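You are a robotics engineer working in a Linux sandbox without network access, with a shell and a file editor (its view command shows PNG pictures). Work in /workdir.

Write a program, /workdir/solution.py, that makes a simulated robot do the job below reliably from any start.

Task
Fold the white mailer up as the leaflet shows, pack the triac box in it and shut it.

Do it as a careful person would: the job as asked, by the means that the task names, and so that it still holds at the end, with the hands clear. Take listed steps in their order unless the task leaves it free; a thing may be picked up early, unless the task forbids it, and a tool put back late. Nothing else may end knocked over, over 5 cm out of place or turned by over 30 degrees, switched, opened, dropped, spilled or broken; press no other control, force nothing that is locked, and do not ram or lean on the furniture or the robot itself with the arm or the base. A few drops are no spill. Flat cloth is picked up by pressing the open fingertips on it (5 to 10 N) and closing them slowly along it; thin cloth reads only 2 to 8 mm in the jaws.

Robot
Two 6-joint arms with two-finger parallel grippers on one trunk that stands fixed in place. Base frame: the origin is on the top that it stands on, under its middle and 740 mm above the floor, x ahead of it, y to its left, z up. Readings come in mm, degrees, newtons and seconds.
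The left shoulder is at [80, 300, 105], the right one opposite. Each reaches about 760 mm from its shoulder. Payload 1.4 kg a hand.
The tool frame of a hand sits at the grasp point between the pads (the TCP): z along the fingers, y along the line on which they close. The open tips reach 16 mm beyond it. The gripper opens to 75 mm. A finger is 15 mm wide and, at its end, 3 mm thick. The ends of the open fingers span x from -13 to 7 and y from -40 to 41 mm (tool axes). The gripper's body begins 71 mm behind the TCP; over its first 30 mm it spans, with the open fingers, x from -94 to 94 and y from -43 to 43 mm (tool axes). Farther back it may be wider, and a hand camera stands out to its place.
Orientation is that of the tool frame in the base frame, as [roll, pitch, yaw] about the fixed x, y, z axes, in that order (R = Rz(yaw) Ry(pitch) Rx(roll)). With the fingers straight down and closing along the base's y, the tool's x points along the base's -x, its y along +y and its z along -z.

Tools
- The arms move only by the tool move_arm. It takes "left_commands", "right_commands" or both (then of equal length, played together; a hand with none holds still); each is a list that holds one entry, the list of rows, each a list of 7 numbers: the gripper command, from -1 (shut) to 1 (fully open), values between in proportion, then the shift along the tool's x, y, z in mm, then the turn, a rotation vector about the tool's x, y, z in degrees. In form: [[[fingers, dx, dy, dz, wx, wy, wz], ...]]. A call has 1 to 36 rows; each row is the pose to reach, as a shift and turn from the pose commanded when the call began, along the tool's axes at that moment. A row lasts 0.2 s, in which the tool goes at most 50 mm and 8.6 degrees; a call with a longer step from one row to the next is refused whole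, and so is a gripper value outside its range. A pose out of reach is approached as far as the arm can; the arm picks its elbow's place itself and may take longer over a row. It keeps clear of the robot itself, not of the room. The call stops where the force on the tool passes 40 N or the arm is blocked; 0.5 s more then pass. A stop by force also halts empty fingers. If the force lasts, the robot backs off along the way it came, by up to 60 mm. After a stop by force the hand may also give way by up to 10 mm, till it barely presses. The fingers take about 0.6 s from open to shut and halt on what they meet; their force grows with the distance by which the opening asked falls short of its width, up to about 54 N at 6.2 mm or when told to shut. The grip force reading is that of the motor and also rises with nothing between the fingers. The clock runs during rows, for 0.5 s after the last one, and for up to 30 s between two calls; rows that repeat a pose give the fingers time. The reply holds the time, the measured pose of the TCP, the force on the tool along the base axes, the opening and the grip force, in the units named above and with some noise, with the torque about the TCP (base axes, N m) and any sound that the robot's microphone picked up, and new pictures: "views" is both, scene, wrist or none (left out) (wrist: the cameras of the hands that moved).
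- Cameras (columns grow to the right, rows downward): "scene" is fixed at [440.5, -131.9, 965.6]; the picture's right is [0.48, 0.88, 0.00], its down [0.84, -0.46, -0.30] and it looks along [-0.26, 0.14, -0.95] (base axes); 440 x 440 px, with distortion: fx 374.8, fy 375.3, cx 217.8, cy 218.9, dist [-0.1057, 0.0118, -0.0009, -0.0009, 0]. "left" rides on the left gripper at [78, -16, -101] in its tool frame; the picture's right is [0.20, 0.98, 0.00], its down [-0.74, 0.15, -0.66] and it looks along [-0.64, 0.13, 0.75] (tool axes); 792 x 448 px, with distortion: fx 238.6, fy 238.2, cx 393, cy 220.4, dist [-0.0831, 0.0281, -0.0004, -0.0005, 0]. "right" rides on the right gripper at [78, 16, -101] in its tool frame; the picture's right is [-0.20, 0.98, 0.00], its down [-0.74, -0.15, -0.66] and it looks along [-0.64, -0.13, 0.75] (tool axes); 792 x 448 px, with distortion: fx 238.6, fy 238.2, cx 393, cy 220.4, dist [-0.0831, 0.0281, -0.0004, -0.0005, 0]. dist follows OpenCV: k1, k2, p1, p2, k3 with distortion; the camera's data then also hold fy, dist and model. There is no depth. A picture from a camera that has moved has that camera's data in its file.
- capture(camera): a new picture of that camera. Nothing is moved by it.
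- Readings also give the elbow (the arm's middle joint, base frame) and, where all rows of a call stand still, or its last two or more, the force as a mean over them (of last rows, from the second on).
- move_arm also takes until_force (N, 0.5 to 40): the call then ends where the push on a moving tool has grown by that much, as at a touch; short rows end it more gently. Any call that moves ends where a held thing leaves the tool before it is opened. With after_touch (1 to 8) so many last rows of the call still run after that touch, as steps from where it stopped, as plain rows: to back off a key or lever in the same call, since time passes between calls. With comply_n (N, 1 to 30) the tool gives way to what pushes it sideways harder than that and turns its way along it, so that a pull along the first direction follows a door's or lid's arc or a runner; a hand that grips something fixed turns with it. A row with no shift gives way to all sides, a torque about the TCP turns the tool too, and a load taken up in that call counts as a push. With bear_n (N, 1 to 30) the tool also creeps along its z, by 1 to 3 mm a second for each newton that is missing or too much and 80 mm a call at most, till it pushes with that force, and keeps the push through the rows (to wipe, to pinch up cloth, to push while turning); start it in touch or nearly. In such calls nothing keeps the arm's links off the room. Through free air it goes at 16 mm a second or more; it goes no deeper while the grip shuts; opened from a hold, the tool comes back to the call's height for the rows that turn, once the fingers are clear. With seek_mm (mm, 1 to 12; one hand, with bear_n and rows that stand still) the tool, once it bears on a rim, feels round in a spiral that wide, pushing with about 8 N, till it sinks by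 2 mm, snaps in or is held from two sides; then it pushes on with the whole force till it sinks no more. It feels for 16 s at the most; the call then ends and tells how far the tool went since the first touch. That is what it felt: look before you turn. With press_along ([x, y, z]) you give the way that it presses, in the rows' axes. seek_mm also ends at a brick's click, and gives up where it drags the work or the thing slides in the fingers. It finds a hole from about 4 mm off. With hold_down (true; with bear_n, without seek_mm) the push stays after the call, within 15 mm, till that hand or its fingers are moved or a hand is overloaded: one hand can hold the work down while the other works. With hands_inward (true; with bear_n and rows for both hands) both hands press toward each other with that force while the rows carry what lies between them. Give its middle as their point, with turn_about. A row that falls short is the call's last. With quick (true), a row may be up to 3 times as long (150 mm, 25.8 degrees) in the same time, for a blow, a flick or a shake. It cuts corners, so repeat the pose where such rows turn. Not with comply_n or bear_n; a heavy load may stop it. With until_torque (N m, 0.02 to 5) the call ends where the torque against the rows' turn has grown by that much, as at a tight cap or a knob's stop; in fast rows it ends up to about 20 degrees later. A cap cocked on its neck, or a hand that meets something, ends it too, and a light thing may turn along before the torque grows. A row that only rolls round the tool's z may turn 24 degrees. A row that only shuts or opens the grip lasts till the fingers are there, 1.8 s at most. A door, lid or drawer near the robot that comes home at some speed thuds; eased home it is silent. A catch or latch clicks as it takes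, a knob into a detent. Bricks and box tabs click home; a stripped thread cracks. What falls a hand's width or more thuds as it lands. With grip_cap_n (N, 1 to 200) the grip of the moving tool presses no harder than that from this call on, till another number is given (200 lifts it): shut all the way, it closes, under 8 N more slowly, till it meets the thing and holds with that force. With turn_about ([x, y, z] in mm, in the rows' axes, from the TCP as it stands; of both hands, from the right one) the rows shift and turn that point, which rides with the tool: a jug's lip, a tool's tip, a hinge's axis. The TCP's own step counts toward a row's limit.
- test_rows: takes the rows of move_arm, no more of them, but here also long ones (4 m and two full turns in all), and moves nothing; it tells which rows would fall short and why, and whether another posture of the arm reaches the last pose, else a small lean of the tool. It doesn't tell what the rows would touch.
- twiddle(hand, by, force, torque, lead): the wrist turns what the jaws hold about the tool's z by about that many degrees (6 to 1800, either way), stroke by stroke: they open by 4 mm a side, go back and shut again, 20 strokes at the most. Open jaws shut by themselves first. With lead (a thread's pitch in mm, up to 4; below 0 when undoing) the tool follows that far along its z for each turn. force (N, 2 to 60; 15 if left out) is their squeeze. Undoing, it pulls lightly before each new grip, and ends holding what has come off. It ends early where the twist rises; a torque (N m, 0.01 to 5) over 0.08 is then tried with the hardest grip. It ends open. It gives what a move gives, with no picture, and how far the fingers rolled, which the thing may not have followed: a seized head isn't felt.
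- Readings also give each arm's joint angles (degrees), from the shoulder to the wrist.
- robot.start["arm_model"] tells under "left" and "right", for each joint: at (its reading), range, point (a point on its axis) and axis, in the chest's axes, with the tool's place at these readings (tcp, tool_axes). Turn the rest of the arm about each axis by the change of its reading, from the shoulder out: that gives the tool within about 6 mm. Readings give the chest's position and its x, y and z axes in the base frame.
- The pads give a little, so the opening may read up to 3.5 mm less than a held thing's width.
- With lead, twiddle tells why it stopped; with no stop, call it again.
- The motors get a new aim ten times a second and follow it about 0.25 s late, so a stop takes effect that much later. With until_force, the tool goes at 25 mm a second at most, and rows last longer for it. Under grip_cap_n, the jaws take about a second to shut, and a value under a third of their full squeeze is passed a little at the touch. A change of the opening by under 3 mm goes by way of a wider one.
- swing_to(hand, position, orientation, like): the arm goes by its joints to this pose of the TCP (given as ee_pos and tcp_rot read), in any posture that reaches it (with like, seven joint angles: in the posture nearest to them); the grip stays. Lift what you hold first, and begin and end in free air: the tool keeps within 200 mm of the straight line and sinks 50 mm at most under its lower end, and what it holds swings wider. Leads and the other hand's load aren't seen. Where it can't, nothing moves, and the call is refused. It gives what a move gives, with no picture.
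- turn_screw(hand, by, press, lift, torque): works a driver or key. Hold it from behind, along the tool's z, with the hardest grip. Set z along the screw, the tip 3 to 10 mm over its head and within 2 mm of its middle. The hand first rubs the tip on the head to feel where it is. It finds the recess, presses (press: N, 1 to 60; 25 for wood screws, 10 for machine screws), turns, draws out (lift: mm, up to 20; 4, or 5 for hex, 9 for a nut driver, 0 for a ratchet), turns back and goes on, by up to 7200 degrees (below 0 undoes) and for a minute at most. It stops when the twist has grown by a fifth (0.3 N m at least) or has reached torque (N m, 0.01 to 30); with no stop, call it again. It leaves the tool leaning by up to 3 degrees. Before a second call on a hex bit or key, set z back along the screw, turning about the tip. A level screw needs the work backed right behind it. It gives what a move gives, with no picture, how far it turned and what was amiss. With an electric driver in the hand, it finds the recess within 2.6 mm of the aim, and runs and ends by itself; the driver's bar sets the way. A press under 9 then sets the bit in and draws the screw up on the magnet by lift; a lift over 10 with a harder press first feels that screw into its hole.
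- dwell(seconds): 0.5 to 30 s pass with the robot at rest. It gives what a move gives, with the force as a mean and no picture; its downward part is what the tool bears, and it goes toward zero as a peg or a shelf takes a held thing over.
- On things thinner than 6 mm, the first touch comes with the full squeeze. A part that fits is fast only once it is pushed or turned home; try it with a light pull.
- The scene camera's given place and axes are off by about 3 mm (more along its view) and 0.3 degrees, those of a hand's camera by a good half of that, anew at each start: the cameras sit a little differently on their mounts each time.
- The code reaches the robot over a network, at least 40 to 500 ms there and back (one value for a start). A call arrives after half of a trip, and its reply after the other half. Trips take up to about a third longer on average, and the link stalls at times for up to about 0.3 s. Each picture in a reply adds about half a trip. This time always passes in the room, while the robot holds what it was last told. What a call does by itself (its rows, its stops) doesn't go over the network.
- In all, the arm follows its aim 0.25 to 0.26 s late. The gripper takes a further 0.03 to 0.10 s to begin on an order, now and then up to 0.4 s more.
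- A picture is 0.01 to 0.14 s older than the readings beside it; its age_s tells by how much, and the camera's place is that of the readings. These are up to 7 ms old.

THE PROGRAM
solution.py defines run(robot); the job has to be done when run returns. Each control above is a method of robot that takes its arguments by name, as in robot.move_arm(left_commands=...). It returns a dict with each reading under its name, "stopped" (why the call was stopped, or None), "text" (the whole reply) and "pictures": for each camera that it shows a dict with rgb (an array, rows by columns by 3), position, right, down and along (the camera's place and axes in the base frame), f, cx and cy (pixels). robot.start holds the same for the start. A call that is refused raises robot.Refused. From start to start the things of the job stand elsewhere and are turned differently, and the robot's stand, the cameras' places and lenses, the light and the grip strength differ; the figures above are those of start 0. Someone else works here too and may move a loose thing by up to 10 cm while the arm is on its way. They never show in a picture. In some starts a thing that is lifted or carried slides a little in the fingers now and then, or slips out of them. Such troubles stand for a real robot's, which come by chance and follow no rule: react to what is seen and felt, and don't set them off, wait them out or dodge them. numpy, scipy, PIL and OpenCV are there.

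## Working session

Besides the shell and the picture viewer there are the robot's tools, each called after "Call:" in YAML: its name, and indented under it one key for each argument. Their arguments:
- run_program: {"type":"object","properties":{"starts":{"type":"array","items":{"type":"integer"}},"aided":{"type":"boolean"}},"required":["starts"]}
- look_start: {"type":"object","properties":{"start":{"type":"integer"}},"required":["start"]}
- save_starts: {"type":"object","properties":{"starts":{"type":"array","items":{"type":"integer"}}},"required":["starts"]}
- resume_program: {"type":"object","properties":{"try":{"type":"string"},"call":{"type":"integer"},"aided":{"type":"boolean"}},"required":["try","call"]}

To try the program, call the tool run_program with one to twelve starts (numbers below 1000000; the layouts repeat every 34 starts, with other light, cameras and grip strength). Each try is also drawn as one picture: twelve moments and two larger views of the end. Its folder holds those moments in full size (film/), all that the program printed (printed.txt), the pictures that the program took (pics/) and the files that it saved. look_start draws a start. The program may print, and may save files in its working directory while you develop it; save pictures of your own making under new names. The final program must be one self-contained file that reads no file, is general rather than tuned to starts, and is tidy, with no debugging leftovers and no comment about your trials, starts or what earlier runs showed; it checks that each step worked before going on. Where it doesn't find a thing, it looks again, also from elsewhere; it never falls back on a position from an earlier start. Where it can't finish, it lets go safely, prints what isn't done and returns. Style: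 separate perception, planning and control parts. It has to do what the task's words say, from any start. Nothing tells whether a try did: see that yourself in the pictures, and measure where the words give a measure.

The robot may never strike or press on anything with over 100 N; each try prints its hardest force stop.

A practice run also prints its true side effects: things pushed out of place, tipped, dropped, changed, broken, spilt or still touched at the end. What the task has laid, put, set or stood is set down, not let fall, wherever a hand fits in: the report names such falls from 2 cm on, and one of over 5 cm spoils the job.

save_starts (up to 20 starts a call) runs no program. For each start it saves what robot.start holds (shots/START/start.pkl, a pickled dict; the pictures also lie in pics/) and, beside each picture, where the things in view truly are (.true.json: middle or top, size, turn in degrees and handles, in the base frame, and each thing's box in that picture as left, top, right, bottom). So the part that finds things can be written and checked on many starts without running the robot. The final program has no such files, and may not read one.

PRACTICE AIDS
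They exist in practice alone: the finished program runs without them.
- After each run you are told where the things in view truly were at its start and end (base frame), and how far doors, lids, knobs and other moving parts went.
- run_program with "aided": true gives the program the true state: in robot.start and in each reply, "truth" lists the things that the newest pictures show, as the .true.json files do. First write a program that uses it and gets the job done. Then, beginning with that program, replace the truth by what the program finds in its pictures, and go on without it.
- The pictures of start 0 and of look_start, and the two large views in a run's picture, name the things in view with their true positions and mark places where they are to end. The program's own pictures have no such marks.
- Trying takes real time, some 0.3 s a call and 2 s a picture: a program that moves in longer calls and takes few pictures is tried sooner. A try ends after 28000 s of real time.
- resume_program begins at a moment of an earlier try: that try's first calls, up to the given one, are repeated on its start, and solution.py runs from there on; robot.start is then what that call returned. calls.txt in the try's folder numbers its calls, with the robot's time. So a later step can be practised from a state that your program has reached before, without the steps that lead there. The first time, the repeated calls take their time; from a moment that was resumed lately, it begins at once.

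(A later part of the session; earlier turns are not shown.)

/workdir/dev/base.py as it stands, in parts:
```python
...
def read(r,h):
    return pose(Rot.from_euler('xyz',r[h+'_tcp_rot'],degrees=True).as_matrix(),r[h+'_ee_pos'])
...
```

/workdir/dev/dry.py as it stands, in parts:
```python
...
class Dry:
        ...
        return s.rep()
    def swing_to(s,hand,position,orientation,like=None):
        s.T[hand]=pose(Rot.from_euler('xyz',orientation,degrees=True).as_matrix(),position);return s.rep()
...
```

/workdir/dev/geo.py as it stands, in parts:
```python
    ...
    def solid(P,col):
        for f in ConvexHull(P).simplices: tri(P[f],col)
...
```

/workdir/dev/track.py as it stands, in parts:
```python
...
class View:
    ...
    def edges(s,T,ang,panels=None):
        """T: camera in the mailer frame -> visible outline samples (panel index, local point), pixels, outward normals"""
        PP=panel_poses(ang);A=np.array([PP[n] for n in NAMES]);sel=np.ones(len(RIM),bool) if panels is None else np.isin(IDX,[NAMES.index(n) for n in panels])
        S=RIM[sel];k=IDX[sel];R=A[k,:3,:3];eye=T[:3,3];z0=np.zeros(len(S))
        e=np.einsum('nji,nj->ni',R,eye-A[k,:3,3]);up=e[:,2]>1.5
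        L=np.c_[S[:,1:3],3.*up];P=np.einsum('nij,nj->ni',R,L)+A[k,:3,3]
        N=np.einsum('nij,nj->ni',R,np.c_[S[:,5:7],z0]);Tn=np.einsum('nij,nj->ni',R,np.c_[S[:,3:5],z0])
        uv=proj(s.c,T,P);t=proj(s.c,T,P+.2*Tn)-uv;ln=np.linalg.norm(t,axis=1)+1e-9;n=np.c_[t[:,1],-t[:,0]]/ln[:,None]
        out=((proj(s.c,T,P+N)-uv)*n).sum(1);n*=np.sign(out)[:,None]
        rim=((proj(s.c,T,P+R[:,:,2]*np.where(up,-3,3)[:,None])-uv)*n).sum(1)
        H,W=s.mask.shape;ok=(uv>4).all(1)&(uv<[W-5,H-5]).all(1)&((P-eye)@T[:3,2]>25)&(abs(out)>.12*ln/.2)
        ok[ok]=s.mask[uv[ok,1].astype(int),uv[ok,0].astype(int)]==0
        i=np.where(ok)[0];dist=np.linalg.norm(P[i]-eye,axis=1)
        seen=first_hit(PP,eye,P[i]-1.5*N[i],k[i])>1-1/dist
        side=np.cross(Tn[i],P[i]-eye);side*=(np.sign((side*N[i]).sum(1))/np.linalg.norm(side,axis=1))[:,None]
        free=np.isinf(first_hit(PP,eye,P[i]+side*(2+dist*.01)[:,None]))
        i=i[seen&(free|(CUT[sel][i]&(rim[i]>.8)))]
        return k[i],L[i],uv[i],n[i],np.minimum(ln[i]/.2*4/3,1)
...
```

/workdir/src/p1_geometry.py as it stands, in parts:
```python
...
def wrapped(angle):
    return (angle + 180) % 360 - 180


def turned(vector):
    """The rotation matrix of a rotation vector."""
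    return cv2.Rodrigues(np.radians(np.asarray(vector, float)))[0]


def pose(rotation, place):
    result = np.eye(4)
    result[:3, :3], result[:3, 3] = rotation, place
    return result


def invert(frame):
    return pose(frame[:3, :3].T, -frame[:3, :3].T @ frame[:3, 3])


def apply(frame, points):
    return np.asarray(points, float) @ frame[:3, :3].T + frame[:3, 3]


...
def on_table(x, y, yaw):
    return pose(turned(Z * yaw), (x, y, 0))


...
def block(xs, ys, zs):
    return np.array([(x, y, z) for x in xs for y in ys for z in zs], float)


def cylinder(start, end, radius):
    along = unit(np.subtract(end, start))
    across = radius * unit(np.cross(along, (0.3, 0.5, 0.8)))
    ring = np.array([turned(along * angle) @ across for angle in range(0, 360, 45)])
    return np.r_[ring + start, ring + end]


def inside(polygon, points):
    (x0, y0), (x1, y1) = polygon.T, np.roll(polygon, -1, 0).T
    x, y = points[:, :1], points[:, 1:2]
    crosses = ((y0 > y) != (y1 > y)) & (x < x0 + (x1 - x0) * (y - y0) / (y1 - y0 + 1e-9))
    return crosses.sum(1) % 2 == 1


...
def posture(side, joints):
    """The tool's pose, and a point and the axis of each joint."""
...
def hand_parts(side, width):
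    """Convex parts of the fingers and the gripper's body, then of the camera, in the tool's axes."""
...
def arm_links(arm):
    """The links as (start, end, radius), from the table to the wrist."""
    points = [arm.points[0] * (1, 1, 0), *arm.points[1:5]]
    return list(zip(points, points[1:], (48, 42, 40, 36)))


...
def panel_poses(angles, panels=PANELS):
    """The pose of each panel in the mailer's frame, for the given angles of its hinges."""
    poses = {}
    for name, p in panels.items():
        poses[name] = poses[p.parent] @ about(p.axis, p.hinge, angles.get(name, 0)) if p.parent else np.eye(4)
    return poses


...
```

```bash
cd /workdir/src; cat > p2_perception.py <<'E'


# ======================================================================================
# Perception: outlines in the pictures, and a Kalman filter over the mailer and the arms
# ======================================================================================

SCENE = 0
CAMERA = {**HAND, SCENE: "scene"}

Edges = namedtuple("Edges", "panel points pixels normals rim free weight scale")
Fit = namedtuple("Fit", "matched share on_table")
Match = namedtuple("Match", "score x y yaw")


def sample(image, pixels):
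    """The image's values at an array of (column, row) places."""
    values = cv2.remap(image, pixels.reshape(len(pixels), -1, 2).astype(np.float32), None, cv2.INTER_LINEAR,
                       borderMode=cv2.BORDER_REPLICATE)
    return values.reshape(pixels.shape[:-1] + image.shape[2:])


def first_hit(poses, eye, points, skip=None):
    """The share of the way from the eye to each point at which card is first met."""
    nearest = np.full(len(points), np.inf)
    for number, (name, p) in enumerate(PANELS.items()):
        local = invert(poses[name])
        start = apply(local, eye)
        ray = apply(local, points) - start
        share = (CARD * (start[2] > CARD / 2) - start[2]) / (ray[:, 2] + 1e-9)
        spot = start[:2] + share[:, None] * ray[:, :2]
        hit = (share > 0) & (share < nearest) & ((spot > p.outline.min(0)) & (spot < p.outline.max(0))).all(1)
        if skip is not None:
            hit &= skip != number
        if hit.any():
            hit[hit] = inside(p.outline, spot[hit])
            nearest[hit] = share[hit]
    return nearest


class View:
    """One picture with its lens, its colours told apart and what the robot hides of it."""

    def __init__(self, camera, picture):
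        self.camera, self.picture = camera, picture
        axes = Rotation.from_matrix(np.c_[picture["right"], picture["down"], picture["along"]]).as_matrix()
        self.told_pose = pose(axes, picture["position"])
        self.joints = self.mount = None
        colours = cv2.GaussianBlur(np.log(picture["rgb"].astype(np.float32) + 12), (0, 0), 0.7)
        self.shade, self.tint = colours[..., 0], colours[..., 2] - colours[..., 0]
        self.blue = self.layers = None
        self.hidden = np.zeros(self.tint.shape, np.uint8)

    def bluest_tint(self):
        tints = self.tint[::4, ::4]
        return np.median(tints[tints > np.percentile(tints, 97) - 0.1])

    def mark_table(self, table_tint):
        self.blue = np.clip((self.tint - table_tint + 0.43) / 0.3, 0, 1).astype(np.float32)
        self.layers = np.dstack([self.shade, self.tint, self.blue])

    def project(self, eye, points):
        local = (points - eye[:3, 3]) @ eye[:3, :3]
        x, y = np.moveaxis(np.clip(local[..., :2] / np.maximum(local[..., 2:], 1e-3), -2.3, 2.3), -1, 0)
        lens = self.picture
        k1, k2, p1, p2, k3 = lens.get("dist", np.zeros(5))
        r2 = x * x + y * y
        radial = 1 + r2 * (k1 + r2 * (k2 + r2 * k3))
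        column = lens["f"] * (x * radial + 2 * p1 * x * y + p2 * (r2 + 2 * x * x)) + lens["cx"]
        row = lens.get("fy", lens["f"]) * (y * radial + 2 * p2 * x * y + p1 * (r2 + 2 * y * y)) + lens["cy"]
        return np.stack([column, row], -1)

    def hide(self, eye, parts):
        """Leave out of the picture what these convex parts cover."""
        covered = np.zeros_like(self.hidden)
        for corners in parts:
            first, second = np.triu_indices(len(corners), 1)
            points = np.linspace(corners[first], corners[second], 5).reshape(-1, 3)
            points = points[(points - eye[:3, 3]) @ eye[:3, 2] > 15]
            if len(points) > 2:
                cv2.fillConvexPoly(covered, cv2.convexHull(self.project(eye, points).astype(np.int32)), 1)
        self.hidden |= cv2.dilate(covered, np.ones((7, 7), np.uint8))

    def shows(self, eye, points, pixels):
        height, width = self.hidden.shape
        seen = ((pixels > 4) & (pixels < (width - 5, height - 5))).all(-1) & ((points - eye[:3, 3]) @ eye[:3, 2] > 25)
        seen[seen] = self.hidden[pixels[seen][:, 1].astype(int), pixels[seen][:, 0].astype(int)] == 0
        return seen

    def outline(self, eye, angles, wanted):
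        """The edges of the wanted panels that should show, with the eye given in the mailer's frame."""
        poses = panel_poses(angles)
        number, spot, along, outward, cut = (column[wanted[RIM[0]]] for column in RIM)
        frames = np.array(list(poses.values()))[number]
        spot, along, outward = (np.einsum("nij,nj->ni", frames[:, :3, :3], v) for v in (spot, along, outward))
        centre, face = eye[:3, 3], frames[:, :3, 2]
        facing = np.sign(((centre - frames[:, :3, 3]) * face).sum(1) - CARD / 2)[:, None]
        points = frames[:, :3, 3] + spot + face * CARD * (facing > 0)
        pixels = self.project(eye, points)
        tangents = self.project(eye, points + along) - pixels
        scale = np.linalg.norm(tangents, axis=1) + 1e-9
        normals = tangents[:, ::-1] * (1, -1) / scale[:, None]
        spread = ((self.project(eye, points + outward) - pixels) * normals).sum(1)
        normals *= np.sign(spread)[:, None]
        rim = ((self.project(eye, points - CARD * facing * face) - pixels) * normals).sum(1)
        i = np.flatnonzero(self.shows(eye, points, pixels) & (np.abs(spread) > 0.08 * scale))
        distance = np.linalg.norm(points[i] - centre, axis=1)
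        seen = first_hit(poses, centre, points[i] - 1.5 * outward[i], number[i]) > 1 - 1 / distance
        aside = np.cross(along[i], points[i] - centre)
        aside *= (np.sign((aside * outward[i]).sum(1)) / np.linalg.norm(aside, axis=1))[:, None]
        free = np.isinf(first_hit(poses, centre, points[i] + aside * (2 + distance[:, None] / 100), number[i]))
        keep = seen & (free | (cut[i] & (rim[i] > 0.8)))
        i = i[keep]
        return Edges(number[i], points[i], pixels[i], normals[i], np.maximum(rim[i], 0) * cut[i], free[keep],
                     np.minimum(scale[i], 1), self.picture["f"] / distance[keep])

    def across(self, edges, offsets):
        """Shade, tint and blue at these offsets along each edge's normal."""
        pixels = edges.pixels[:, None] + offsets[..., None] * edges.normals[:, None]
        return np.moveaxis(sample(self.layers, pixels), -1, 0)

    def edge_likeness(self, edges, offsets):
        """How much the picture looks like each edge at these offsets from it, from 0 to about 1.5."""
        def saturated(slope):
            return np.maximum(slope, 0) / (1 + np.abs(slope))

        offsets = offsets + np.zeros((len(edges.rim), 1))
        rim = edges.rim[:, None]
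        into_rim = (self.across(edges, offsets - 1) - self.across(edges, offsets + 1))[0]
        shade, tint, blue = self.across(edges, offsets + rim + 1) - self.across(edges, offsets + rim - 1)
        silhouette = saturated(blue / 0.35) + 0.6 * saturated(np.hypot(shade, 2.5 * tint) / 0.12)
        return silhouette * edges.free[:, None] + 0.8 * saturated(into_rim / 0.2) * (rim > 0.8)

    def ground(self, eye, xs, ys):
        """The table's plane from above: 1 where something hides the table, -1 where it shows, 0 if unseen."""
        points = np.stack([*np.meshgrid(xs, ys), np.zeros((len(ys), len(xs)))], -1)
        pixels = self.project(eye, points)
        return (self.shows(eye, points, pixels) * (1 - 2 * sample(self.blue, pixels))).astype(np.float32)


def match_shape(view, eye, solids, guess, reach, yaws, cell, band):
    """Where on the table near the guess a thing made of these convex solids best explains the picture."""
    centre = eye[:3, 3] - (*guess, 0)

    def shadow(solid, yaw):
        points = solid @ turned(yaw * Z).T
        stretch = centre[2] / np.maximum(centre[2] - points[:, 2:], centre[2] / 3)
        return (centre + (points - centre) * stretch)[:, :2]

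    shapes = [[shadow(solid, yaw) for solid in solids] for yaw in yaws]
    half = int((max(np.abs(np.concatenate(shape)).max() for shape in shapes) + band) / cell) + 2
    steps = int(reach / cell)
    grid = cell * np.arange(-half - steps, half + steps + 1)
    ground = view.ground(eye, guess[0] + grid, guess[1] + grid)
    disc = cv2.getStructuringElement(cv2.MORPH_ELLIPSE, (2 * round(band / cell) + 1,) * 2)
    best = Match(-1, *guess, 0)
    for yaw, shape in zip(yaws, shapes):
        body = np.zeros((2 * half + 1,) * 2, np.float32)
        for corners in shape:
            cv2.fillConvexPoly(body, cv2.convexHull((16 * (corners / cell + half)).astype(np.int32)), 1, shift=4)
        inner, outer = body - 0.8 * cv2.erode(body, disc), cv2.dilate(body, disc) - body
        scores = cv2.matchTemplate(ground, (inner / inner.sum() - outer / outer.sum()) / 2, cv2.TM_CCORR)
        _, score, _, spot = cv2.minMaxLoc(scores)
        best = max(best, Match(score, *(guess + cell * (np.array(spot) - steps)), yaw))
    return best


def match_triac(view, eye, guess, reach):
    """The triac box lying on the table near the guess."""
    length, width, height = TRIAC_SIZE
    solids = [block((-length / 2, length / 2), (-width / 2, width / 2), (0, height))]
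    found = match_shape(view, eye, solids, guess, reach, np.arange(0, 180, 10), 4, 12)
    found = match_shape(view, eye, solids, found[1:3], 30, np.arange(0, 180, 6), 3, 9)
    return match_shape(view, eye, solids, found[1:3], 8, found.yaw + np.arange(-8, 9, 2), 1, 6)


def table_edge(view, eye):
    """How far ahead the table ends, and over how many mm of its length that was seen."""
    cell, band = 2, 8
    xs = np.arange(200, 520, cell)
    ground = view.ground(eye, xs, np.arange(-300, 340, cell))
    sums = np.cumsum(ground, 1) / band
    before, beyond = sums[:, band:-band] - sums[:, :-2 * band], sums[:, 2 * band:] - sums[:, band:-band]
    table_farther = np.cumsum((ground < -0.5)[:, ::-1], 1)[:, ::-1][:, 2 * band:] > band
    votes = (np.clip(np.minimum(-before, beyond), 0, 1) * ~table_farther).sum(0)
    return xs[band + votes.argmax()] + cell / 2, cell * votes.max()


def likeliest_step(likeness, weights, effect, away, rng):
    """The step that best lays the edges on their likeness profiles, found by the cross-entropy method.

    Steps are in standard deviations: effect gives each edge's shift in pixels for them, and away
    tells how far the estimate already is from the expected one.
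    """
    _, strengths, directions = np.linalg.svd(effect * np.sqrt(weights)[:, None], full_matrices=False)
    directions = directions[:max(1, min(12, (strengths > 4).sum()))]
    effect, away = effect @ directions.T, directions @ away
    blurred = np.array([gaussian_filter1d(likeness, 2.0 ** k, mode="constant") * 1.4 ** k for k in range(5)])
    rows, middle = np.arange(len(likeness)), likeness.shape[1] // 2
    mean, cov = np.zeros(len(away)), np.eye(len(away)) * 1.7
    for _ in range(12):
        steps = rng.multivariate_normal(mean, cov, 600)
        blur = np.clip(np.log2(np.sqrt(((effect @ cov) * effect).sum(1)) / 2 + 1e-9), 0, 4).round().astype(int)
        columns = np.clip(steps @ effect.T + middle + 0.5, 0, 2 * middle).astype(int)
        scores = 0.6 * blurred[blur, rows, columns] @ weights - 0.5 * ((steps + away) ** 2).sum(1)
        best = steps[np.argsort(scores)[-60:]]
        mean, cov = best.mean(0), 0.75 * np.atleast_2d(np.cov(best.T)) + 0.25 * cov
    return mean @ directions


class Tracker:
    """Kalman filter over the mailer's place and folds, and over what the arms and cameras tell wrongly."""

    PLACE, LIFT, FOLDS = np.arange(3), np.arange(3, 6), np.arange(6, 22)
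    OFFSET = {LEFT: np.arange(22, 28), RIGHT: np.arange(28, 34)}
    PLAY = {LEFT: np.arange(34, 40), RIGHT: np.arange(40, 46)}
    MOUNT = {LEFT: np.arange(46, 52), RIGHT: np.arange(52, 58), SCENE: np.arange(58, 64)}
    PLAY_SPREAD = np.array([0.25, 0.3, 0.3, 0.6, 0.6, 0.6])
    UNSURE = 10

    def __init__(self):
        self.mean, self.cov = np.zeros(64), np.zeros((64, 64))
        self.rng = np.random.default_rng(1)
        self.table_tint, self.last_joints = {}, {}
        self.reset(self.PLACE, (200, 0, 0), (300, 300, 90))
        self.reset(self.LIFT, 0, 0.05)
        self.reset(self.FOLDS, 0, 0.1)
        self.reset(self.MOUNT[SCENE], 0, (3, 3, 6, 0.3, 0.3, 0.3))
        for side in SIDES:
            self.reset(self.OFFSET[side], 0, (2, 2, 2, 3, 3, 3.5))
            self.reset(self.PLAY[side], 0, self.PLAY_SPREAD)
            self.reset(self.MOUNT[side], 0, (1.3, 1.3, 1.8, 0.2, 0.2, 0.2))

    # ---- What is known

    def mailer(self, state=None):
        x, y, yaw, z, roll, pitch = (self.mean if state is None else state)[:6]
        return on_table(x, y, yaw) @ pose(turned((roll, pitch, 0)), z * Z)

    def place(self):
        return self.mean[self.PLACE].copy()

    def angles(self, state=None):
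        return dict(zip(HINGES, (self.mean if state is None else state)[self.FOLDS]))

    def spreads(self):
        return dict(zip(HINGES, np.sqrt(np.diag(self.cov))[self.FOLDS]))

    def joint_error(self, side, state=None):
        state = self.mean if state is None else state
        return state[self.OFFSET[side]] + state[self.PLAY[side]]

    def eye(self, view, state=None):
        error = (self.mean if state is None else state)[self.MOUNT[view.camera]]
        frame = view.told_pose
        if view.camera != SCENE:
            frame = posture(view.camera, view.joints + self.joint_error(view.camera, state)).tool @ view.mount
        return frame @ pose(turned(error[3:]), error[:3])

    # ---- What the robot does to it

    def reset(self, indices, mean, spread):
        self.mean[indices] = mean
        self.cov[indices] = self.cov[:, indices] = 0
        self.cov[indices, indices] = np.square(spread)

    def expect_fold(self, name, angle, spread):
        self.reset(self.FOLDS[[HINGES.index(name)]], angle, spread)

    def expect_place(self, place, shift, turn):
        """The mailer was brought here, or left here, give or take so much."""
        self.mean[self.PLACE] = place
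        self.cov[self.PLACE, self.PLACE] += np.square((shift, shift, turn))

    def loosen(self, shift, turn, fold):
        """The mailer was handled: its place and its folds may have changed by about so much."""
        self.expect_place(self.place(), shift, turn)
        variance = self.cov[self.FOLDS, self.FOLDS]
        self.cov[self.FOLDS, self.FOLDS] = np.maximum(variance, np.minimum(variance + fold ** 2, 36))
        self.reset(self.LIFT, 0, (0.5, 0.5, 0.5))

    def follow_arm(self, side, joints):
        """The play in the joints is known only near the posture in which it was seen."""
        kept = np.exp(-np.linalg.norm(joints - self.last_joints.get(side, joints)) / 120)
        play = self.PLAY[side]
        self.mean[play] *= kept
        self.cov[play] *= kept
        self.cov[:, play] *= kept
        self.cov[play, play] += (1 - kept ** 2) * self.PLAY_SPREAD ** 2
        self.last_joints[side] = joints

    # ---- What the pictures tell

    def view(self, camera, picture, told_tool, joints, widths):
        """Prepare a picture; told_tool is the pose read for the hand that carries the camera."""
        view = View(camera, picture)
        self.table_tint[camera] = self.table_tint.get(camera) or view.bluest_tint()
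        view.mark_table(self.table_tint[camera])
        parts = [cylinder(*piece) for piece in POST]
        if camera != SCENE:
            view.joints, view.mount = joints[camera], invert(told_tool) @ view.told_pose
        for side in SIDES:
            arm = posture(side, joints[side] + self.joint_error(side))
            gripper, lens = hand_parts(side, widths[side])
            parts += [apply(arm.tool, part) for part in gripper + lens * (side != camera)]
            parts += [cylinder(*link) for link in arm_links(arm)]
        view.hide(self.eye(view), parts)
        return view

    def outline(self, view, state, wanted):
        return view.outline(invert(self.mailer(state)) @ self.eye(view, state), self.angles(state), wanted)

    def pixel_jacobian(self, view, state, panels, points):
        """How the pixels of points on these panels move with each element of the state."""
        mailer, eye, poses = self.mailer(state), self.eye(view, state), panel_poses(self.angles(state))
        spin, pivot, slide = np.zeros((3, len(state), 3))
        slide[[0, 1, 3]], spin[[2, 4, 5]], pivot[:6] = (X, Y, Z), (Z, *mailer[:3, :2].T), mailer[:3, 3]
        for index, name in zip(self.FOLDS, HINGES):
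            frame = mailer @ poses[name]
            spin[index], pivot[index] = frame[:3, :3] @ PANELS[name].axis, apply(frame, PANELS[name].hinge)
        mount = self.MOUNT[view.camera]
        slide[mount[:3]], spin[mount[3:]], pivot[mount] = -eye[:3, :3].T, -eye[:3, :3].T, eye[:3, 3]
        if view.camera != SCENE:
            arm = posture(view.camera, view.joints + self.joint_error(view.camera, state))
            for joints in (self.OFFSET[view.camera], self.PLAY[view.camera]):
                spin[joints], pivot[joints] = -arm.axes, arm.points
        points = apply(mailer, points)[:, None]
        motion = np.cross(np.radians(spin), points - pivot) + slide
        motion[:, self.FOLDS] *= RIDES[panels][..., None]
        lens = (view.project(eye, points + 0.01 * np.eye(3)) - view.project(eye, points)) / 0.01
        return np.einsum("nsi,nip->nps", motion, lens)

    def edge_jacobian(self, view, state, edges):
        return np.einsum("np,nps->ns", edges.normals, self.pixel_jacobian(view, state, edges.panel, edges.points))

    def sure_panels(self):
        return ~RIDES[:, np.array(list(self.spreads().values())) > self.UNSURE].any(1)

    def align(self, view):
        """Lay the outline of the panels whose folds are about known on the picture; changes nothing."""
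        root = np.linalg.cholesky(self.cov + 1e-9 * np.eye(len(self.cov)))
        away, wanted = np.zeros(len(root)), self.sure_panels()
        for reach in (60, 30, 4, 3, 2):
            state = self.mean + root @ away
            edges = self.outline(view, state, wanted)
            if len(edges.rim) < 12:
                return self.mean, self.cov, Fit(0, 0, 0)
            effect = self.edge_jacobian(view, state, edges) @ root
            if reach > 10:
                likeness = view.edge_likeness(edges, np.arange(-reach, reach + 1.0))
                narrow = 1 if reach > 30 else 0.5
                away += narrow * likeliest_step(likeness, edges.weight, narrow * effect, away / narrow, self.rng)
                continue
            offsets = np.arange(-reach, reach + 0.1, 0.25)
            likeness = view.edge_likeness(edges, offsets)
            peak = (likeness * np.exp(-0.1 * (offsets / reach) ** 2)).argmax(1)
            strength = likeness.max(1) * (peak > 0) * (peak < len(offsets) - 1)
            target = offsets[peak] + effect @ away
            noise = np.hypot(0.8, 0.5 * edges.scale)
            for _ in range(4):
                misfit = (target - effect @ away) / noise
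                weight = edges.weight * np.clip(strength - 0.2, 0, 1) / (1 + (misfit / reach) ** 2) ** 2 / 5 / noise ** 2
                information = effect.T @ (effect * weight[:, None]) + np.eye(len(root))
                away = np.linalg.solve(information, effect.T @ (weight * target))
        matched = edges.weight @ ((strength > 0.3) & (np.abs(misfit) < 1.5))
        on_blue = edges.weight @ (view.across(edges, -3 * noise[:, None])[2, :, 0] > 0.7)
        fit = Fit(matched, matched / edges.weight.sum(), on_blue / edges.weight.sum())
        return self.mean + root @ away, root @ np.linalg.solve(information, root.T), fit

    def sweep(self, view, state, name):
        """The angle at which a fold best shows in the picture, and the evidence for it."""
        index = self.FOLDS[HINGES.index(name)]
        expected, spread = self.mean[index], self.spreads()[name]
        wanted, state, near = RIDES[:, HINGES.index(name)], state.copy(), np.arange(-5, 5.0)
        angles, scores = [], []
        for angle in np.arange(max(expected - 4 * spread, -25), min(expected + 4 * spread, 150), 10):
            state[index] = angle
            edges = self.outline(view, state, wanted)
            score = np.zeros(len(near))
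            if len(edges.rim):
                offsets = np.outer(self.edge_jacobian(view, state, edges)[:, index], near)
                likeness = np.max([view.edge_likeness(edges, offsets + shift) for shift in (-1.5, 0, 1.5)], 0)
                score = edges.weight @ (np.minimum(likeness, 0.8) - 0.3 - view.across(edges, offsets - 5)[2])
            angles += list(angle + near)
            scores += list(score)
        scores = gaussian_filter1d(scores, 1)
        best = np.argmax(scores - 0.25 * ((angles - expected) / spread) ** 2)
        return angles[best], scores[best]

    def relocate(self, view):
        """Look for the mailer's shape all over the table; tells whether it was found."""
        poses = panel_poses(self.angles())
        solids = [apply(poses[name], np.c_[p.outline, np.full(len(p.outline), CARD / 2)]) for name, p in PANELS.items()]
        solids = [solid for solid in solids if solid[:, 2].max() < WALL_HEIGHT + 10]
        eye, (x, y, yaw) = self.eye(view), self.place()
        lost = self.cov[0, 0] > 100 ** 2
        yaws = yaw + (np.arange(0, 360, 6) if lost else np.arange(-48, 49, 6))
        found = match_shape(view, eye, solids, (x, y), 400 if lost else 160, yaws, 6, 18)
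        found = match_shape(view, eye, solids, found[1:3], 18, found.yaw + np.arange(-6, 7, 1.5), 3, 12)
        if found.score < 0.25:
            return False
        corners = block((-100, 100), (-60, 60), (0,))
        for _ in range(2):
            jacobian = self.pixel_jacobian(view, self.mean, np.zeros(4, int), corners).reshape(8, -1)
            expected, seen = (view.project(eye, apply(frame, corners)) for frame in (self.mailer(), on_table(*found[1:])))
            inverse = np.linalg.inv(jacobian @ self.cov @ jacobian.T + 5 ** 2 * np.eye(8))
            surprise = (seen - expected).ravel()
            if surprise @ inverse @ surprise < 25 and not lost:
                break
            self.reset(self.PLACE, found[1:], (60, 60, 20))
            lost = False
        gain = self.cov @ jacobian.T @ inverse
        self.mean, self.cov = self.mean + gain @ surprise, self.cov - gain @ jacobian @ self.cov
        return True

    def update(self, view, search=False):
        """Take a picture in; with search the mailer may be anywhere. Tells whether the mailer was seen."""
        before = self.mean.copy(), self.cov.copy()
        if not search or self.relocate(view):
            mean, cov, fit = self.align(view)
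            found = False
            for name in HINGES:
                if self.spreads()[name] > self.UNSURE and fit.matched > 10:
                    angle, evidence = self.sweep(view, mean, name)
                    if evidence > 3:
                        mean[self.FOLDS[HINGES.index(name)]], found = angle, True
                        self.expect_fold(name, angle, 4)
            if found:
                mean, cov, fit = self.align(view)
            self.fit = fit
            if fit.matched > 20 and fit.share > 0.4 and fit.on_table < 0.1:
                self.mean, self.cov = mean, cov
                return True
        self.mean, self.cov = before
        return False
E
cd /workdir; cat > dev/build.py <<'E'
import sys,glob
def source(parts='12345'):
    return ''.join(open(f).read() for f in sorted(glob.glob('/workdir/src/p*.py')) if f.split('/')[-1][1] in parts)
def load(parts='12345'):
    import types
    m=types.ModuleType('sol');sys.modules['sol']=m;open('/tmp/sol_src.py','w').write(source(parts));exec(compile(source(parts),'/tmp/sol_src.py','exec'),m.__dict__);return m
E
cat > dev/t_scene.py <<'E'
import sys,json,pickle,time; sys.path.insert(0,'/workdir/dev')
import build; S=build.load('12'); from sol import *
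np.set_printoptions(precision=1,suppress=True)
def jo(r): return {s:np.delete(np.array(r[HAND[s]+'_joint angles']),2) for s in SIDES}
for n in range(40):
    r=pickle.load(open(f'/workdir/shots/{n}/start.pkl','rb'));T={t['name']:t for t in json.load(open(f'/workdir/shots/{n}/pics/000_scene.true.json'))['things']}
    t=Tracker();t0=time.time();v=t.view(SCENE,r['pictures']['scene'],None,jo(r),{-1:75,1:75});t.fit=None
    ok=t.update(v,True);t1=time.time();m=T.get('white mailer',dict(centre=[0,0],yaw=0));e=t.place()-[*m['centre'][:2],m['yaw']];e[2]=wrapped(e[2])
    P=panel_poses(t.angles());v.hide(t.eye(v),[apply(t.mailer()@P[k],np.c_[p.outline,0*p.outline[:,0]]) for k,p in PANELS.items()])
    b=match_triac(v,t.eye(v),(170,0),600);tb=T.get('triac box')
    print(n,ok,e,t.fit and np.array(t.fit)*[1,100,100],'%.1f %.1f'%(t1-t0,time.time()-t1),'triac %.2f'%b.score,tb and np.array([b.x-tb['centre'][0],b.y-tb['centre'][1],(b.yaw-tb['yaw']+90)%180-90]),np.array(table_edge(v,t.eye(v))))
E
python dev/t_scene.py
```

```text
0 True [ 1.4  3.  -0.2] [116.4  98.5   0. ] 0.4 0.2 triac 0.60 [-2.  7.  1.] [345. 486.]
1 True [-5.3 -4.1  0.4] [128.   97.2   0. ] 0.6 0.2 triac 0.33 [-13.  -4.   0.] [341. 242.]
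2 True [7.5 2.  0.2] [106.5  98.5   0. ] 0.5 0.1 triac 0.72 [5. 3. 2.] [353.  537.8]
3 False [-29. 225. -88.] [36.  38.5  5. ] 0.5 0.2 triac 0.34 [-290. -408.   -3.] [387.  222.2]
4 False [  6. 152. -98.] [25.5 19.7 29.8] 0.5 0.2 triac 0.36 [-334. -377.   15.] [293.  127.2]
5 False [ -18.   74. -109.] [ 8.6  9.7 19.2] 0.4 0.1 triac 0.35 [-433. -445.  -57.] [391. 253.]
6 True [-0.4  7.8  0.2] [84.4 94.   0. ] 0.4 0.1 triac 0.41 [-386. -503.  -61.] [345.  383.4]
7 True [-17.2  -0.4   0.3] [47.6 88.   0. ] 0.3 0.1 triac 0.48 [-20.   5.   2.] [327.  371.2]
8 False [  22.  -26. -120.] [26.3 27.9 12.1] 0.3 0.2 triac 0.55 [-7. 22.  1.] [341.  204.9]
9 True [-1.6  1.6  0.1] [151.7  96.8   0. ] 0.4 0.2 triac 0.37 [-284. -314.   49.] [293.  461.3]
10 False [  49.  -47. -124.] [15.3 26.8  7.2] 0.5 0.2 triac 0.44 [-5.  9.  5.] [343.  168.8]
11 True [ -4.6 -12.    0.3] [83.6 97.6  0. ] 0.6 0.2 triac 0.59 [ -8. -12.   3.] [293.  289.1]
12 True [-6.7 -5.6  0.2] [70.  96.4  0. ] 0.3 0.1 triac 0.54 [-10.   1.   1.] [287. 340.]
13 True [ 2.6  1.2 -0.2] [118.   96.8   0. ] 0.4 0.1 triac 0.77 [2. 2. 1.] [399.  447.8]
14 True [-4.9  6.6 -0. ] [37.9 97.5  0. ] 0.3 0.1 triac 0.35 [-521. -430.  -86.] [339.  152.2]
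15 True [-1.3 -1.5  0.1] [107.6  97.4   0. ] 0.3 0.1 triac 0.66 [4. 1. 1.] [343. 408.]
16 True [ 4.6 -3.8 -0.6] [123.   95.8   0. ] 0.4 0.2 triac 0.47 [ 5.  4. -1.] [351.  430.5]
17 True [ 4.6  2.5 -0.3] [44.2 85.6  0. ] 0.3 0.2 triac 0.34 [-449. -582.  -35.] [349.   56.6]
18 True [ 4.6 -4.2  0.3] [50.5 98.9  0. ] 0.3 0.1 triac 0.55 [4. 1. 1.] [299.  245.4]
19 False [-41. 129. -87.] [ 7.4  6.9 24.3] 0.3 0.1 triac 0.34 [-459. -277.   -3.] [339.  183.9]
20 True [-0.7 -2.2  0.1] [48.9 94.   0. ] 0.3 0.1 triac 0.49 [-5.  6.  6.] [345.  318.5]
21 True [ 2.  -2.2  0.7] [40.7 95.6  0. ] 0.3 0.2 triac 0.35 [-311. -517.   68.] [297.  186.8]
22 True [ 3.3 -1.2 -0.6] [56.6 97.2  0. ] 0.4 0.1 triac 0.56 [ 2.  6. -2.] [399. 282.]
23 True [ 4.2  1.6 -0.2] [70.9 95.   0. ] 0.3 0.1 triac 0.35 [-302. -452.   47.] [349.  115.5]
24 True [-0.5  3.7 -0.1] [111.9  84.7   0. ] 0.4 0.1 triac 0.39 [-6. 13.  0.] [345.  239.1]
25 False [-12.  89. -93.] [16.7 15.9 17.5] 0.4 0.1 triac 0.34 [ 0. 17. -8.] [297.  120.5]
26 False [   3.  137. -107.] [22.1 20.3 33.4] 0.4 0.1 triac 0.38 [-210. -456.   73.] [303.  110.2]
27 True [2.6 0.5 0.1] [57.4 90.1  0. ] 0.3 0.1 triac 0.37 [-389. -566.  -20.] [347.   59.5]
28 True [-2.8  0.8  0.1] [83.5 91.5  0. ] 0.4 0.2 triac 0.57 [-5.  6. -1.] [293.  419.9]
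29 True [-2.9 -7.6  0.5] [121.3  96.9   0. ] 0.5 0.2 triac 0.55 [-6.  0. -1.] [343.  426.9]
30 True [ 0.4 -2.7  0. ] [88.7 96.3  0. ] 0.4 0.2 triac 0.37 [-364. -486.   77.] [295.  183.3]
31 True [ 7.5 -5.4 -0.2] [152.1  98.4   0. ] 0.6 0.2 triac 0.70 [ 7. -6. -1.] [419.   36.9]
32 True [0.5 0.5 0.3] [93.6 94.8  0. ] 0.4 0.2 triac 0.36 [-319. -379.    7.] [345.  115.4]
33 True [ 3.1  0.4 -0.4] [108.2  95.7   0. ] 0.4 0.2 triac 0.54 [-1.  7.  0.] [347.  177.4]
34 True [-8.5 -1.3 -0.7] [114.8  96.3   0. ] 0.5 0.2 triac 0.59 [-6.  0.  1.] [337.  369.6]
35 True [-9.3  0.4  0.3] [144.6  97.5   0. ] 0.4 0.2 triac 0.43 [-12.   7.  14.] [337.  225.7]
36 True [ 1.1 -4.3 -0. ] [89.7 96.8  0. ] 0.5 0.1 triac 0.53 [1. 1. 2.] [345.  402.1]
37 True [-3.5 -2.  -0.4] [102.2  96.6   0. ] 0.5 0.2 triac 0.36 [-305. -440.   87.] [391.  121.5]
38 True [-4.2  4.2  0.6] [51.3 95.8  0. ] 0.5 0.2 triac 0.58 [-6.  8.  5.] [289.  294.3]
39 False [ -18.   74. -109.] [37.1 35.9  4.6] 0.6 0.2 triac 0.37 [-336. -425.   33.] [393.  164.7]
```

```bash
cd /workdir; cat runs/*/replies.txt | grep -vE '^(#[0-9]+ clock|left_|right_|chest|clock|(left|right) joints allow)' | sed -E 's/[0-9]+(\.[0-9]+)?/N/g' | sort | uniq -c | sort -rn | cut -c1-420 | head -20; grep -h -i -E 'stopped|held thing' runs/*/out.txt | cut -c1-220 | tail -5
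```

```text
     35 stops so far: N, the hardest at N N
     13 left hand out of reach, approached as far as the arm can: row N (row N: the arm would meet the other arm; short by N mm and N degrees)
      3 heard: click
      2 left hand out of reach, approached as far as the arm can: row N (row N: the arm would meet the robot's body; short by N mm and N degrees)
      1 stopped in row N (right hand): the force on the tool passed its limit at N N (the readings are from after the stop); the commanded pose is now the measured one
      1 stopped in row N (left hand): the held thing left the tool; the commanded pose is now the measured one
      1 stopped in row N (left hand): the force on the tool passed its limit at N N (the readings are from after the stop); the commanded pose is now the measured one
      1 right hand out of reach, approached as far as the arm can: row N (row N: the arm would meet the robot's body; short by N mm and N degrees)
      1 right hand out of reach, approached as far as the arm can: row N (row N: joint N at its end (N is at the shoulder); short by N mm and N degrees)
      1 left hand out of reach, approached as far as the arm can: row N (row N: the arm can't take that pose from this posture; short by N mm and N degrees)
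press   #37 l tip[-2.1 47.1  6.4] cmd-[0. 0. 0.] F[-0.6  0.5 -0.1] M [238, -8, 2] y88.0 t0 | stopped in row 5 (left hand): the force on the tool passed its limit at 40 N (the readings are from after the stop); the comman
p180 #30 r[241 4 15] e[61 4 -40] F[0 1 -1] w0 M-1,-4,1°t0| L0 T0 stopped in row 3 (left hand): the force on the tool passed its limit a 
under #54 l[154 15 14] e[59 -10 13] F[0 0 0] w0 M0,0,0°t0| stopped in row 7 (left hand): the arm was blocked (hand on something o 
a75 #111 l[83 3 33] e[-6 3 12] F[0 0 0] w26 M7,-4,-1°t0| lfe96 lt41 li105 stopped in row 2 (left hand): the held thing left the tool; the comman 
touch #239 r[-29 54 187] e[-9 26 25] F[2 -1 -1] w0 M-22,1,1°t40| lt92 li87 stopped in row 6 (left hand): the force on the tool passed its limit a 
```

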